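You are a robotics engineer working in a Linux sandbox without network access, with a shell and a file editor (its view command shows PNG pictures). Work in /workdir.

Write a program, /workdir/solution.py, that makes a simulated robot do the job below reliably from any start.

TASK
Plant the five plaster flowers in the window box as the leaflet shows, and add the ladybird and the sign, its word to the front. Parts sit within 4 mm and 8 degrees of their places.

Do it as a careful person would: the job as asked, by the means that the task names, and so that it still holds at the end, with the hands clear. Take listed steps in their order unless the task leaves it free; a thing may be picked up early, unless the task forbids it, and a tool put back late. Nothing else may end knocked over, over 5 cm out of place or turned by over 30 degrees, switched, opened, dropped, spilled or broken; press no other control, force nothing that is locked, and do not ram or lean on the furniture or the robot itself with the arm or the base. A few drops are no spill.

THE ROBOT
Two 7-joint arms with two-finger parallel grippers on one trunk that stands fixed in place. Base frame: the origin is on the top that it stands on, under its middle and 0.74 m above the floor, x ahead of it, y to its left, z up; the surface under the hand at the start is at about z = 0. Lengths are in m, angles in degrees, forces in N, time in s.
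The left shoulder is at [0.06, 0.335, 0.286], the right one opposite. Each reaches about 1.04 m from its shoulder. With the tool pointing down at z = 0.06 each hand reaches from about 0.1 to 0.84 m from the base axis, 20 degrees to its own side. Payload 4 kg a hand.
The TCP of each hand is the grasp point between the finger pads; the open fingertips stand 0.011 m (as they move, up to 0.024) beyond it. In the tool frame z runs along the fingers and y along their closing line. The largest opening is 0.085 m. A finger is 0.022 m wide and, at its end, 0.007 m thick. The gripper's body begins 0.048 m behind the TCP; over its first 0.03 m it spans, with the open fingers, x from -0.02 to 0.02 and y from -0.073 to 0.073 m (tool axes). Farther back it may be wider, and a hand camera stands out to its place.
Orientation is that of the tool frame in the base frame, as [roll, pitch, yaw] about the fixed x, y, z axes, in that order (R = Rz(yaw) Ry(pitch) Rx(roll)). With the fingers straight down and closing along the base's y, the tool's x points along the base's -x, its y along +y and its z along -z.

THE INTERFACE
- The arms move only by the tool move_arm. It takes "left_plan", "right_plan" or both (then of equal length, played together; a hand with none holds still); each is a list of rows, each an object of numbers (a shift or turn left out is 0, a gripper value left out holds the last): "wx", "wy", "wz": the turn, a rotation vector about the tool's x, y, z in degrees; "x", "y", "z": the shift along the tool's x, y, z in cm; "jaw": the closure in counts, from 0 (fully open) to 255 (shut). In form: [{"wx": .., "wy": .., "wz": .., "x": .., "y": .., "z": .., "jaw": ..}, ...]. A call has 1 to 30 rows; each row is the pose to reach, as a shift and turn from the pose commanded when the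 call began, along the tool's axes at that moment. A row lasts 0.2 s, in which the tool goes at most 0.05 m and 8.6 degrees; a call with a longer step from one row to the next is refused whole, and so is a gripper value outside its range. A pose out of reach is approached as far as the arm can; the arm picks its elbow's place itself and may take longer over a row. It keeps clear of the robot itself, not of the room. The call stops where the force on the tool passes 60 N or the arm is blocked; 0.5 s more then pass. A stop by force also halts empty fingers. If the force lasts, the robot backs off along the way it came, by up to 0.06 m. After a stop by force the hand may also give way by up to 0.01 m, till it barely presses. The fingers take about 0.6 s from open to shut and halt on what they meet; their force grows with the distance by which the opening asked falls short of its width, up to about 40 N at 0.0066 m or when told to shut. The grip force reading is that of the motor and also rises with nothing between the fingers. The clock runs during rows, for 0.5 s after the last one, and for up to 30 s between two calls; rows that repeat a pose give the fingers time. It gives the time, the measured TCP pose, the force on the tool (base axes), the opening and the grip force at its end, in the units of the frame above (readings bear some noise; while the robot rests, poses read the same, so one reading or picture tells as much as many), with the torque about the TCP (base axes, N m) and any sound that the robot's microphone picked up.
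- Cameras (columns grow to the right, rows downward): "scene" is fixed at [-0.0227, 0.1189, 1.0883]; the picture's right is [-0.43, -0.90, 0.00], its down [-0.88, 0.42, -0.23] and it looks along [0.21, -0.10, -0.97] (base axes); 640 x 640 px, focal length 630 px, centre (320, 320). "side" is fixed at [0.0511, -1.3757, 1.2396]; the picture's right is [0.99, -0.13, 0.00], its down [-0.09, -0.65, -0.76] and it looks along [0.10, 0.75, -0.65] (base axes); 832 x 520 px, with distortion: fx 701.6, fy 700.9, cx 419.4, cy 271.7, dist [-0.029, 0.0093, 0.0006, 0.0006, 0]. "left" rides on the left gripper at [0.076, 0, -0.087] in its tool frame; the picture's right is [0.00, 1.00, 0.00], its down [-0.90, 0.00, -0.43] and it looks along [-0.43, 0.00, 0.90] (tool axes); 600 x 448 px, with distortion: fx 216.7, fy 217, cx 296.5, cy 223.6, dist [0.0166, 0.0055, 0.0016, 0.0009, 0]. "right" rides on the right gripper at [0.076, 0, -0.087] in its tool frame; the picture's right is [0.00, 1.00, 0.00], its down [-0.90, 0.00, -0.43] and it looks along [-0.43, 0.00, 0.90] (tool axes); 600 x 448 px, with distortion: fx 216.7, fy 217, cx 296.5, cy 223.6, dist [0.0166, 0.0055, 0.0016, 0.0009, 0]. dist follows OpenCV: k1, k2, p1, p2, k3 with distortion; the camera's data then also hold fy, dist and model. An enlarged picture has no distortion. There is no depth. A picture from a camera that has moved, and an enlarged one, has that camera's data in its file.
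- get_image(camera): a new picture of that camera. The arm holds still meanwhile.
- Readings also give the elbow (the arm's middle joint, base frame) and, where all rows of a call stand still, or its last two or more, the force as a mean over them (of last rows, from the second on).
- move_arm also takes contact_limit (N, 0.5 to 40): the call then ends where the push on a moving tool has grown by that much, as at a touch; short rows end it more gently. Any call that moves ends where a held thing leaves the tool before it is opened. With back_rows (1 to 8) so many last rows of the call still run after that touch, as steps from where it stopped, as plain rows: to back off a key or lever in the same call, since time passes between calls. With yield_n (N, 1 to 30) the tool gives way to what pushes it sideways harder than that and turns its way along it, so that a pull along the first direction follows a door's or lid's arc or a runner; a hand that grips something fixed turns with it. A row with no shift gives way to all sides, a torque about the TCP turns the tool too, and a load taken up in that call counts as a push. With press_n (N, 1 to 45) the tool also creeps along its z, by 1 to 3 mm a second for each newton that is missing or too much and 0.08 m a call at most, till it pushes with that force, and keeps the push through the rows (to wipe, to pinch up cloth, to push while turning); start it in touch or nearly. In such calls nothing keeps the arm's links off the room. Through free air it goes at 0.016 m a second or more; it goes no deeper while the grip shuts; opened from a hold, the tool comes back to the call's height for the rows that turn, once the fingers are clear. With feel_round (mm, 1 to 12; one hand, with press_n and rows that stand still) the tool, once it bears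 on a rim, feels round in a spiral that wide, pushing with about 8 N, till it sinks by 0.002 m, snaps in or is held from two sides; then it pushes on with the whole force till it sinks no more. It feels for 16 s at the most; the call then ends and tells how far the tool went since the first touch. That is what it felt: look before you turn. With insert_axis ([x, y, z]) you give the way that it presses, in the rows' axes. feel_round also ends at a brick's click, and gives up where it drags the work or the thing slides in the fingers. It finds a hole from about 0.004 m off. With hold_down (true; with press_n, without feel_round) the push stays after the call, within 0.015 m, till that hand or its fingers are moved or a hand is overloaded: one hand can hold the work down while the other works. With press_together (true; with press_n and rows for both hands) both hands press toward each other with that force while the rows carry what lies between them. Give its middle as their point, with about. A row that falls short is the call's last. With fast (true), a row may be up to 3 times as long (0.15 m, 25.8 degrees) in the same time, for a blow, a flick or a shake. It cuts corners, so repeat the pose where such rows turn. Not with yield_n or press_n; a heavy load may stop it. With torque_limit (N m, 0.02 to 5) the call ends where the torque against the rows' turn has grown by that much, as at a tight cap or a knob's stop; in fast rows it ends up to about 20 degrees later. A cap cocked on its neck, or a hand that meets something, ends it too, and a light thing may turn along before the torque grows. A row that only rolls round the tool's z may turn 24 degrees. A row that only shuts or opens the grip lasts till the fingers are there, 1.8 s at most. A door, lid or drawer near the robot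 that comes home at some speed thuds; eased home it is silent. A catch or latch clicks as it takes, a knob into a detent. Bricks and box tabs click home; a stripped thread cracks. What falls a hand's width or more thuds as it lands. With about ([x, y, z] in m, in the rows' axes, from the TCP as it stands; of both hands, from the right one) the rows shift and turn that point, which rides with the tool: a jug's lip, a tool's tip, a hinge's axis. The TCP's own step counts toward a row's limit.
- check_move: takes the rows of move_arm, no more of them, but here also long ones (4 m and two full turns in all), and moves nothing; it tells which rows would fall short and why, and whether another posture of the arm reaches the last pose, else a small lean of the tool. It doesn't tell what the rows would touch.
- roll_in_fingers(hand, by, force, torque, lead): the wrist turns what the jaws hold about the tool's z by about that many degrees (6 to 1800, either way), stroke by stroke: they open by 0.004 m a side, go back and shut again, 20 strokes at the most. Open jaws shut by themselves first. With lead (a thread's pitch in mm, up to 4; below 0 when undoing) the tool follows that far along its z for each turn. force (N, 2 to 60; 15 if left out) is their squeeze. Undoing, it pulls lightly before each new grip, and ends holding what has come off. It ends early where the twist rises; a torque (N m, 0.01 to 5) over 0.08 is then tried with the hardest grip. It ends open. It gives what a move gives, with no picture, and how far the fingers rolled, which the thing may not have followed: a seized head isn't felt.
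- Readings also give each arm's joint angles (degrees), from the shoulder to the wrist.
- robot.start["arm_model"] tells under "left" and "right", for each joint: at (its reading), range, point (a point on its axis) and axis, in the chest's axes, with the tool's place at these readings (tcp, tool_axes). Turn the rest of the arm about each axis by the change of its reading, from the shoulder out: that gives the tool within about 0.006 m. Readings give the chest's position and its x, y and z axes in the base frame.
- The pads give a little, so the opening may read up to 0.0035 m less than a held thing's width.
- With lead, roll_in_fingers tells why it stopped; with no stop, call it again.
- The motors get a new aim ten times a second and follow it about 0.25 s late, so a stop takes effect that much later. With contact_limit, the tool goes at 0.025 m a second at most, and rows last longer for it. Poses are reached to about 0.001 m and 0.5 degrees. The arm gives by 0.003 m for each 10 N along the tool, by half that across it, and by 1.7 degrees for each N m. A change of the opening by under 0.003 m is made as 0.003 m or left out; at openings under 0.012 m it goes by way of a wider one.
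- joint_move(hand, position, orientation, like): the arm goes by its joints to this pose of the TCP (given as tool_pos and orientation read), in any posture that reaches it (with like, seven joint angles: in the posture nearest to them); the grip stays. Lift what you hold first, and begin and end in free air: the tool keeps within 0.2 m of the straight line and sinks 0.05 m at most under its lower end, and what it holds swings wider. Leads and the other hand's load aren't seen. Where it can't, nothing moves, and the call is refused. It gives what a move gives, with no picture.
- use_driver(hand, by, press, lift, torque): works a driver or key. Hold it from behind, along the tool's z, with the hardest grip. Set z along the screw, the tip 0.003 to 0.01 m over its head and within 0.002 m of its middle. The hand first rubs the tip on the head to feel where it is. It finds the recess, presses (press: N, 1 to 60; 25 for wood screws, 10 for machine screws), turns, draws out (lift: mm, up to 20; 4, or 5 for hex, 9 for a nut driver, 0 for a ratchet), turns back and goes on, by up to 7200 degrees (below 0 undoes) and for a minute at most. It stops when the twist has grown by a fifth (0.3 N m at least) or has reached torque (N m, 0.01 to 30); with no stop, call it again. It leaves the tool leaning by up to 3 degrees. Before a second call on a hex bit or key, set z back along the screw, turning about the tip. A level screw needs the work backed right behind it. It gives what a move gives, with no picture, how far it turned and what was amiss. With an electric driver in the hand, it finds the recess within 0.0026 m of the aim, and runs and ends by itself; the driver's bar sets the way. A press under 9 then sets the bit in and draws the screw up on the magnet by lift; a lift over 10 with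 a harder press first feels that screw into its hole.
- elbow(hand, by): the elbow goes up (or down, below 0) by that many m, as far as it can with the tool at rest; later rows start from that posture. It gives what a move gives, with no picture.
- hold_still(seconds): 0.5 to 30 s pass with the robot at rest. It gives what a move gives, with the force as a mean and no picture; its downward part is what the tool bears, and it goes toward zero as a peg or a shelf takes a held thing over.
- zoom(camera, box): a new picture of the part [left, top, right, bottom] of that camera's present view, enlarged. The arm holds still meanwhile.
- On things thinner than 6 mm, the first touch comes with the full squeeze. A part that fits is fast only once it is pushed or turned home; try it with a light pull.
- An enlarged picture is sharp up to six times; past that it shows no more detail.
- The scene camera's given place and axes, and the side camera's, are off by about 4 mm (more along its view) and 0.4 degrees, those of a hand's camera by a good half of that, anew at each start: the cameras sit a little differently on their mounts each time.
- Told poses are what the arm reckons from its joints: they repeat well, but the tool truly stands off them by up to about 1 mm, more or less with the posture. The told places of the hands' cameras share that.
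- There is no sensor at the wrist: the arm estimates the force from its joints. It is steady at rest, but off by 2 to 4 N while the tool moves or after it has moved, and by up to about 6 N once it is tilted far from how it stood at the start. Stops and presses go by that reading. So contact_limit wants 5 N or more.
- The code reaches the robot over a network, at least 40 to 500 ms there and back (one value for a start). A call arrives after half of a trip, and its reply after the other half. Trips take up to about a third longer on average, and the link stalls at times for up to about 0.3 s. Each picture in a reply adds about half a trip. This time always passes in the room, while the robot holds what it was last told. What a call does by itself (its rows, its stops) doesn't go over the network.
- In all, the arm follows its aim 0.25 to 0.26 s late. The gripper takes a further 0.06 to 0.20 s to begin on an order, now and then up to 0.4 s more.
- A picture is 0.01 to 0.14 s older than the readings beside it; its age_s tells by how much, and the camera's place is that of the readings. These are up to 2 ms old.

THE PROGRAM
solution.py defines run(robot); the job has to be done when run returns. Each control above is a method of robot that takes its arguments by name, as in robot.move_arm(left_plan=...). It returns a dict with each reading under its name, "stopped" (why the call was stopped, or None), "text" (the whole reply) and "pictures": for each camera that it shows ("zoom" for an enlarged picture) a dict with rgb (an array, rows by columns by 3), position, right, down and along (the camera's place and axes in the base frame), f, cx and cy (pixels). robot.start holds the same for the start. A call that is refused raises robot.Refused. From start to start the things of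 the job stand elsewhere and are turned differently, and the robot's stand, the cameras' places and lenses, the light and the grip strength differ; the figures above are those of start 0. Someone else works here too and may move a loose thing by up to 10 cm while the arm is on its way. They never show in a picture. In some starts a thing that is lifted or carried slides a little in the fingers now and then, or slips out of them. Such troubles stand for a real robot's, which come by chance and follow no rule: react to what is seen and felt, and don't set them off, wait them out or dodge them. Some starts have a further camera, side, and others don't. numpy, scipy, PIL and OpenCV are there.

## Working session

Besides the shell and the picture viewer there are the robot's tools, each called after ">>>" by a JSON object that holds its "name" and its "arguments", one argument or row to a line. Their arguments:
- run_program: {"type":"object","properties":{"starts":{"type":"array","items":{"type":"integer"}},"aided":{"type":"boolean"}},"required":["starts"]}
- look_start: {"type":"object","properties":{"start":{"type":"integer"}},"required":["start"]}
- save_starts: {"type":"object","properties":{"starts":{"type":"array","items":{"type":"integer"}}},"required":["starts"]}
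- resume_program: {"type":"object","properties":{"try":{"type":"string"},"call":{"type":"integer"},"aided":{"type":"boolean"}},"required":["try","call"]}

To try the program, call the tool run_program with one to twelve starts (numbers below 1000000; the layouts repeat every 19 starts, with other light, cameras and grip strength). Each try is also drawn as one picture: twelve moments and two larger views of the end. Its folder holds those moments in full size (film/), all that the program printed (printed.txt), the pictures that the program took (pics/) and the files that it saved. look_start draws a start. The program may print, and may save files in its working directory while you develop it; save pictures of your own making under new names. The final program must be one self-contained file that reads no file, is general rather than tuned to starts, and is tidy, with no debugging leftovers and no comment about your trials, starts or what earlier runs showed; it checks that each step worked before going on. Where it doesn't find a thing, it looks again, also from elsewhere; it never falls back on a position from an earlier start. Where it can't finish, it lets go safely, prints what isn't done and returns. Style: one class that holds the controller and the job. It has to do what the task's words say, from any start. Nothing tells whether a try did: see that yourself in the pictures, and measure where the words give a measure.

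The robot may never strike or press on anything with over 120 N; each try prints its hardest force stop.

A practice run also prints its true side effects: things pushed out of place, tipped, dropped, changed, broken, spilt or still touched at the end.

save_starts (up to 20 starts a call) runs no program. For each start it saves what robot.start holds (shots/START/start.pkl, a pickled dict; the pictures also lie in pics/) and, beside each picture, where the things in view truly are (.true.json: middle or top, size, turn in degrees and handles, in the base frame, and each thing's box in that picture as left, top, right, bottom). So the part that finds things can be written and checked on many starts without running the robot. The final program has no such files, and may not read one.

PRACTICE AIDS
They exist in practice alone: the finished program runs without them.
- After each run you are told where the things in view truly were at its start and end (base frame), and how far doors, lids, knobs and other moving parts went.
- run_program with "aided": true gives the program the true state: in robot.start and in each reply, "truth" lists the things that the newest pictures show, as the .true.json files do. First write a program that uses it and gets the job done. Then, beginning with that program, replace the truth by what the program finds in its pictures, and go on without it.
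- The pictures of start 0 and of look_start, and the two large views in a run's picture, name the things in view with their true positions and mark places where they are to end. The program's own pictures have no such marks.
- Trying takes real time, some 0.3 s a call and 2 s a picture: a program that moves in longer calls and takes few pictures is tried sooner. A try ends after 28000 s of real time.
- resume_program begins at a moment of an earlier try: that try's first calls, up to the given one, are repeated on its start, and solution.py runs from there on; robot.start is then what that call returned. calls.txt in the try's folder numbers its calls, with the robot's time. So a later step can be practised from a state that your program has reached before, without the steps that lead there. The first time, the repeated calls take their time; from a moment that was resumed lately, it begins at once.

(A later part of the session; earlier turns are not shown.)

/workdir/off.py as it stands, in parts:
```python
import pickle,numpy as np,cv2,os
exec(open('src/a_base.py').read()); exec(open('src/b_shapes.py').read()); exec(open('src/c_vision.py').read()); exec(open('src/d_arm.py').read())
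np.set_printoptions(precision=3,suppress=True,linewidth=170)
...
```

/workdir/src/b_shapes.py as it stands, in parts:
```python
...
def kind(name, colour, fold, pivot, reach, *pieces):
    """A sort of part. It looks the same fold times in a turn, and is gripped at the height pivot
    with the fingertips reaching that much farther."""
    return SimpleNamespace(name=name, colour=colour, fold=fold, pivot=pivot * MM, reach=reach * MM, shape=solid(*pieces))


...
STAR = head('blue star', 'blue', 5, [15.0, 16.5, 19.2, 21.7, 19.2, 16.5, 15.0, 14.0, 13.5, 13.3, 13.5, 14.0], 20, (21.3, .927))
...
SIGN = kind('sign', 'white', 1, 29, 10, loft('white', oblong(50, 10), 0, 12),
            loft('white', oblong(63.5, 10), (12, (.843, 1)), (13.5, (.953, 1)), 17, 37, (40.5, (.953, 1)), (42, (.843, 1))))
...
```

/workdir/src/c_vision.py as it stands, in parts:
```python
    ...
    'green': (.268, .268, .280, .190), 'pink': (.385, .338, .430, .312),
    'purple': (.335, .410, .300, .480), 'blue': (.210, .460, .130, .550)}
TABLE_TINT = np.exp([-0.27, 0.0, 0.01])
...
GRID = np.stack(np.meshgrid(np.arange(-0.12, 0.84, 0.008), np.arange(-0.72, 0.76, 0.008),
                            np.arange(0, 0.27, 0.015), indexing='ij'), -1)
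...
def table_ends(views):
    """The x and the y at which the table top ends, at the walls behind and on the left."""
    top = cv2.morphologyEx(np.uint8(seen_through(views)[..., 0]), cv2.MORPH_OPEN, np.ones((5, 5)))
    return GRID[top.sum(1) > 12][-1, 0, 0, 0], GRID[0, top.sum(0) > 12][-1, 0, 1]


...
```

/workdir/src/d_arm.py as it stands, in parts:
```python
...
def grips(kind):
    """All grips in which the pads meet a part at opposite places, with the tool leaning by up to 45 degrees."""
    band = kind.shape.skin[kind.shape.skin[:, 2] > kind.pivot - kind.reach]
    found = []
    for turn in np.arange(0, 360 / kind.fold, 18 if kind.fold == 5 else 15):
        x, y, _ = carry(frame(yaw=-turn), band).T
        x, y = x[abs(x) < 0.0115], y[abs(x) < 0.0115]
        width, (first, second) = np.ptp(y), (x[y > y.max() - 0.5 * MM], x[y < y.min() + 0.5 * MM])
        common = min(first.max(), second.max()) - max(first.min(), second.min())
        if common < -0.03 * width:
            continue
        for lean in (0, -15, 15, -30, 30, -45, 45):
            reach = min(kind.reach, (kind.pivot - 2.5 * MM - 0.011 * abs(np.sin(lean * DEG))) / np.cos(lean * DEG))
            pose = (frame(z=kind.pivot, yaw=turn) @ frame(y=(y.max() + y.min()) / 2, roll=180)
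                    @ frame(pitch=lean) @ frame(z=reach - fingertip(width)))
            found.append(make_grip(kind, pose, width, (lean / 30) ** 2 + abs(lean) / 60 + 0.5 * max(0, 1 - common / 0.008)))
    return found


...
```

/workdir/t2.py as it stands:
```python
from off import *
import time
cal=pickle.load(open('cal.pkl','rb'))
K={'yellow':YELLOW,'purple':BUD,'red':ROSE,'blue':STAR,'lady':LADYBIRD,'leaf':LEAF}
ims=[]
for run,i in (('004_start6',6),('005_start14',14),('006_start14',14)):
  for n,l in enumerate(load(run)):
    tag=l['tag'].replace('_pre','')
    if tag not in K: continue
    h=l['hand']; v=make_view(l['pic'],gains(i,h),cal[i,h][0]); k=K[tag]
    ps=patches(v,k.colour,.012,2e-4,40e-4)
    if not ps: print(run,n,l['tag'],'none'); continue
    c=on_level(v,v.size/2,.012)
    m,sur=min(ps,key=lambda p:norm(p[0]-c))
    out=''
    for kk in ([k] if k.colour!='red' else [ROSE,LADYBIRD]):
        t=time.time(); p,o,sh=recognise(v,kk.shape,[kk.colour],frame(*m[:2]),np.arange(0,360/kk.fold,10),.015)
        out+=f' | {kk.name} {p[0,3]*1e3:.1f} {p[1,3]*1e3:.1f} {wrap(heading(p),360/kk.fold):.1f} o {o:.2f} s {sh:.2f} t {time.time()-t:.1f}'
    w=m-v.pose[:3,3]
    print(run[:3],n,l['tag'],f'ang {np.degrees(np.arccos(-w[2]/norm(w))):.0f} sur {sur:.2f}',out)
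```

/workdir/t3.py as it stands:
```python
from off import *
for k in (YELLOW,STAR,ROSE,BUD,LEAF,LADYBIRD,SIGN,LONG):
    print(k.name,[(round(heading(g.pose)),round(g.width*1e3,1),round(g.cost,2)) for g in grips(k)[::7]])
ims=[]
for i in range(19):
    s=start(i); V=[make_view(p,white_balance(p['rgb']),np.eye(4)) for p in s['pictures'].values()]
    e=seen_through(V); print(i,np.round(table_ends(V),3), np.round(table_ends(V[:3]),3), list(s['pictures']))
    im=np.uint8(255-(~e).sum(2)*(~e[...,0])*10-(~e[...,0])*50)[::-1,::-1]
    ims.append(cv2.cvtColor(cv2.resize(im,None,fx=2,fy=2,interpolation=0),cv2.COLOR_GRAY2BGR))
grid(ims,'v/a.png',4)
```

View /workdir/v/a.png

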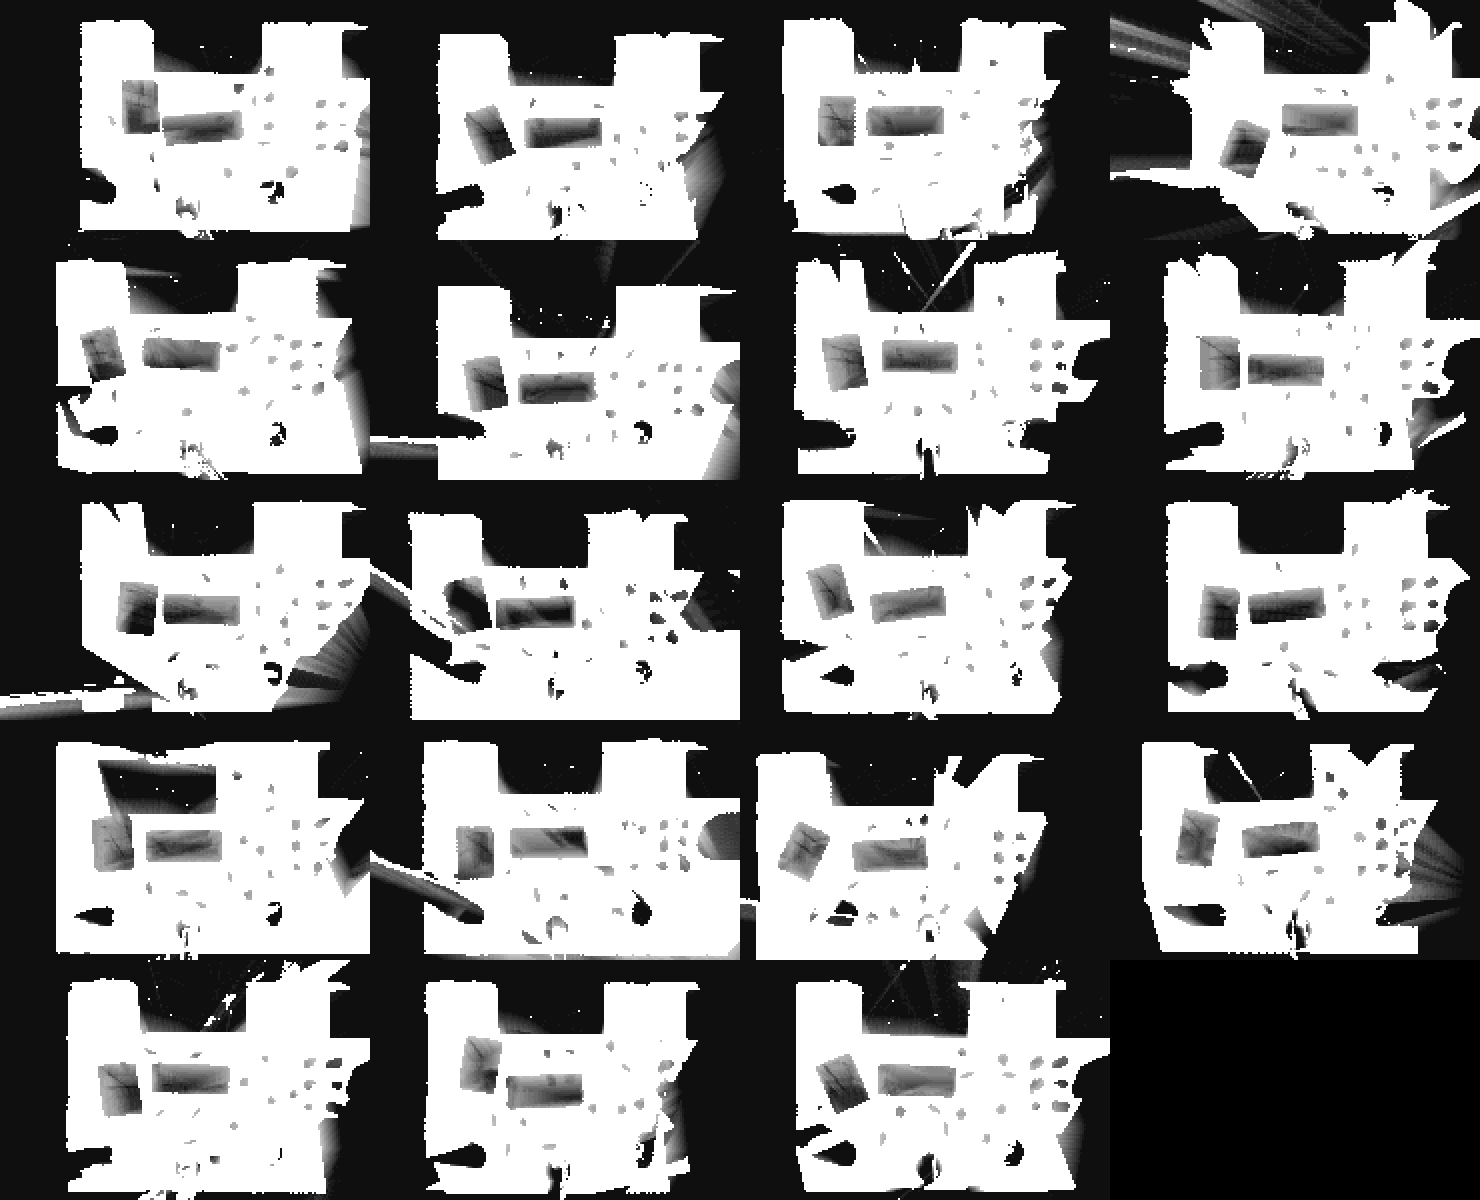

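```bash
cd /workdir && python - <<'E'
s=open('src/c_vision.py').read()
s=s.replace("""    'purple': (.335, .410, .300, .480), 'blue': (.210, .460, .130, .550)}""","""    'purple': (.335, .410, .300, .480), 'blue': (.210, .460, .130, .550),
    'steel': (.318, .352, .290, .392)}""")
s=s.replace("GRID[top.sum(1) > 12][-1, 0, 0, 0], GRID[0, top.sum(0) > 12][-1, 0, 1]","GRID[top.sum(1) > 25][-1, 0, 0, 0], GRID[0, top.sum(0) > 25][-1, 0, 1]")
open('src/c_vision.py','w').write(s)
s=open('src/d_arm.py').read()
s=s.replace("""    for turn in np.arange(0, 360 / kind.fold, 18 if kind.fold == 5 else 15):
""","""    for turn in np.arange(0, 360 / kind.fold, 18 if kind is STAR else 15):
""")
s=s.replace("""        common = min(first.max(), second.max()) - max(first.min(), second.min())
        if common < -0.03 * width:
            continue
""","""        skew = max(first.min(), second.min()) - min(first.max(), second.max())
        if skew > 0.03 * width or kind is SIGN and turn % 180 != 90:
            continue
        wobble = max(0, 1 - max(np.ptp(first), np.ptp(second)) / 0.012) * (width / 0.04) ** 2
""")
s=s.replace("(lean / 30) ** 2 + abs(lean) / 60 + 0.5 * max(0, 1 - common / 0.008)","(lean / 30) ** 2 + abs(lean) / 60 + wobble + 0.3 * (skew > 0)")
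open('src/d_arm.py','w').write(s)
s=open('src/b_shapes.py').read()
s=s.replace("'metal'","'steel'")
open('src/b_shapes.py','w').write(s)
E
python t3.py | sed 's/np.float64//g' | cut -c1-200; python t2.py | cut -c1-110 | awk 'NR%5==1'
```

```text
yellow daisy [(0, (38.4), (0.0)), (30, (42.0), (0.7))]
blue star [(0, (38.3), (0.0)), (18, (41.3), (1.36)), (36, (38.3), (0.0)), (54, (41.3), (1.36))]
red rose [(0, (39.0), (0.0)), (15, (40.4), (0.63)), (30, (41.2), (0.66)), (75, (40.6), (0.47)), (90, (40.0), (0.46)), (105, (39.0), (0.18)), (120, (38.6), (0.03)), (135, (39.3), (0.43)), (150, (39.5),
purple bud [(0, (43.8), (1.04)), (30, (41.5), (0.03)), (60, (38.9), (0.0)), (75, (39.7), (0.43)), (90, (39.8), (0.21)), (105, (40.1), (0.2)), (120, (40.5), (0.47)), (135, (40.5), (0.44)), (150, (39.4)
leaf pair [(0, (21.0), (0.15)), (15, (21.0), (0.15)), (90, (56.4), (2.29)), (165, (21.0), (0.15))]
ladybird [(0, (34.0), (0.29)), (15, (33.8), (0.28)), (30, (34.0), (0.32)), (45, (33.5), (0.32)), (60, (32.5), (0.22)), (75, (31.5), (0.21)), (90, (30.9), (0.18)), (105, (30.9), (0.18)), (120, (31.7), 
sign [(90, (63.5), (0.42)), (-90, (63.5), (0.42))]
long stem [(0, (10.0), (0.05))]
0 [0.744 0.432] [0.744 0.432] ['scene', 'right', 'left', 'side']
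1 [0.696 0.48 ] [0.696 0.472] ['scene', 'right', 'left', 'side']
2 [0.752 0.576] [0.752 0.576] ['scene', 'right', 'left', 'side']
3 [0.744 0.432] [0.744 0.424] ['scene', 'right', 'left', 'side']
4 [0.744 0.528] [0.744 0.528] ['scene', 'right', 'left', 'side']
5 [0.648 0.48 ] [0.648 0.48 ] ['scene', 'right', 'left', 'side']
6 [0.752 0.528] [0.752 0.528] ['scene', 'right', 'left', 'side']
7 [0.744 0.536] [0.744 0.52 ] ['scene', 'right', 'left', 'side']
8 [0.744 0.424] [0.736 0.424] ['scene', 'right', 'left', 'side']
9 [0.696 0.584] [0.696 0.584] ['scene', 'right', 'left', 'side']
10 [0.752 0.584] [0.752 0.576] ['scene', 'right', 'left', 'side']
11 [0.744 0.52 ] [0.744 0.52 ] ['scene', 'right', 'left', 'side']
12 [0.744 0.528] [0.744 0.528] ['scene', 'right', 'left', 'side']
13 [0.744 0.536] [0.744 0.528] ['scene', 'right', 'left', 'side']
14 [0.696 0.688] [0.696 0.68 ] ['scene', 'right', 'left', 'side']
15 [0.736 0.624] [0.736 0.624] ['scene', 'right', 'left', 'side']
16 [0.752 0.48 ] [0.752 0.48 ] ['scene', 'right', 'left', 'side']
17 [0.744 0.528] [0.744 0.52 ] ['scene', 'right', 'left', 'side']
18 [0.744 0.528] [0.744 0.528] ['scene', 'right', 'left', 'side']
004 13 yellow ang 0 sur 0.71  | yellow daisy 154.8 36.9 -16.6 o 0.90 s 1.00 t 0.2
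004 18 yellow ang 30 sur 0.72  | yellow daisy 154.4 36.3 -16.7 o 0.91 s 1.00 t 0.2
004 23 purple ang 31 sur 0.74  | purple bud 406.2 -195.6 172.9 o 0.96 s 0.99 t 0.4
004 28 red ang 27 sur 0.85  | red rose 220.4 -176.0 138.8 o 0.96 s 1.00 t 0.4 | ladybird 224.1 -173.9 -154.5 o
004 33 red ang 19 sur 0.93  | red rose 220.0 -175.6 138.9 o 0.96 s 1.00 t 0.4 | ladybird 222.0 -170.9 55.6 o 0
004 38 blue ang 31 sur 0.80  | blue star 472.2 -317.1 -14.7 o 0.97 s 1.00 t 0.3
005 12 lady ang 32 sur 0.42  | red rose 255.7 -112.4 -80.2 o 0.57 s 0.23 t 0.4 | ladybird 250.5 -115.3 15.5 o 
005 17 leaf ang 2 sur 0.84  | leaf pair 421.3 -75.4 -30.0 o 0.92 s 1.00 t 0.2
005 22 leaf ang 30 sur 0.84  | leaf pair 421.1 -75.1 -30.1 o 0.95 s 1.00 t 0.3
006 31 blue_pre ang 38 sur 0.76  | blue star 121.0 16.2 -1.8 o 0.95 s 1.00 t 0.3
```

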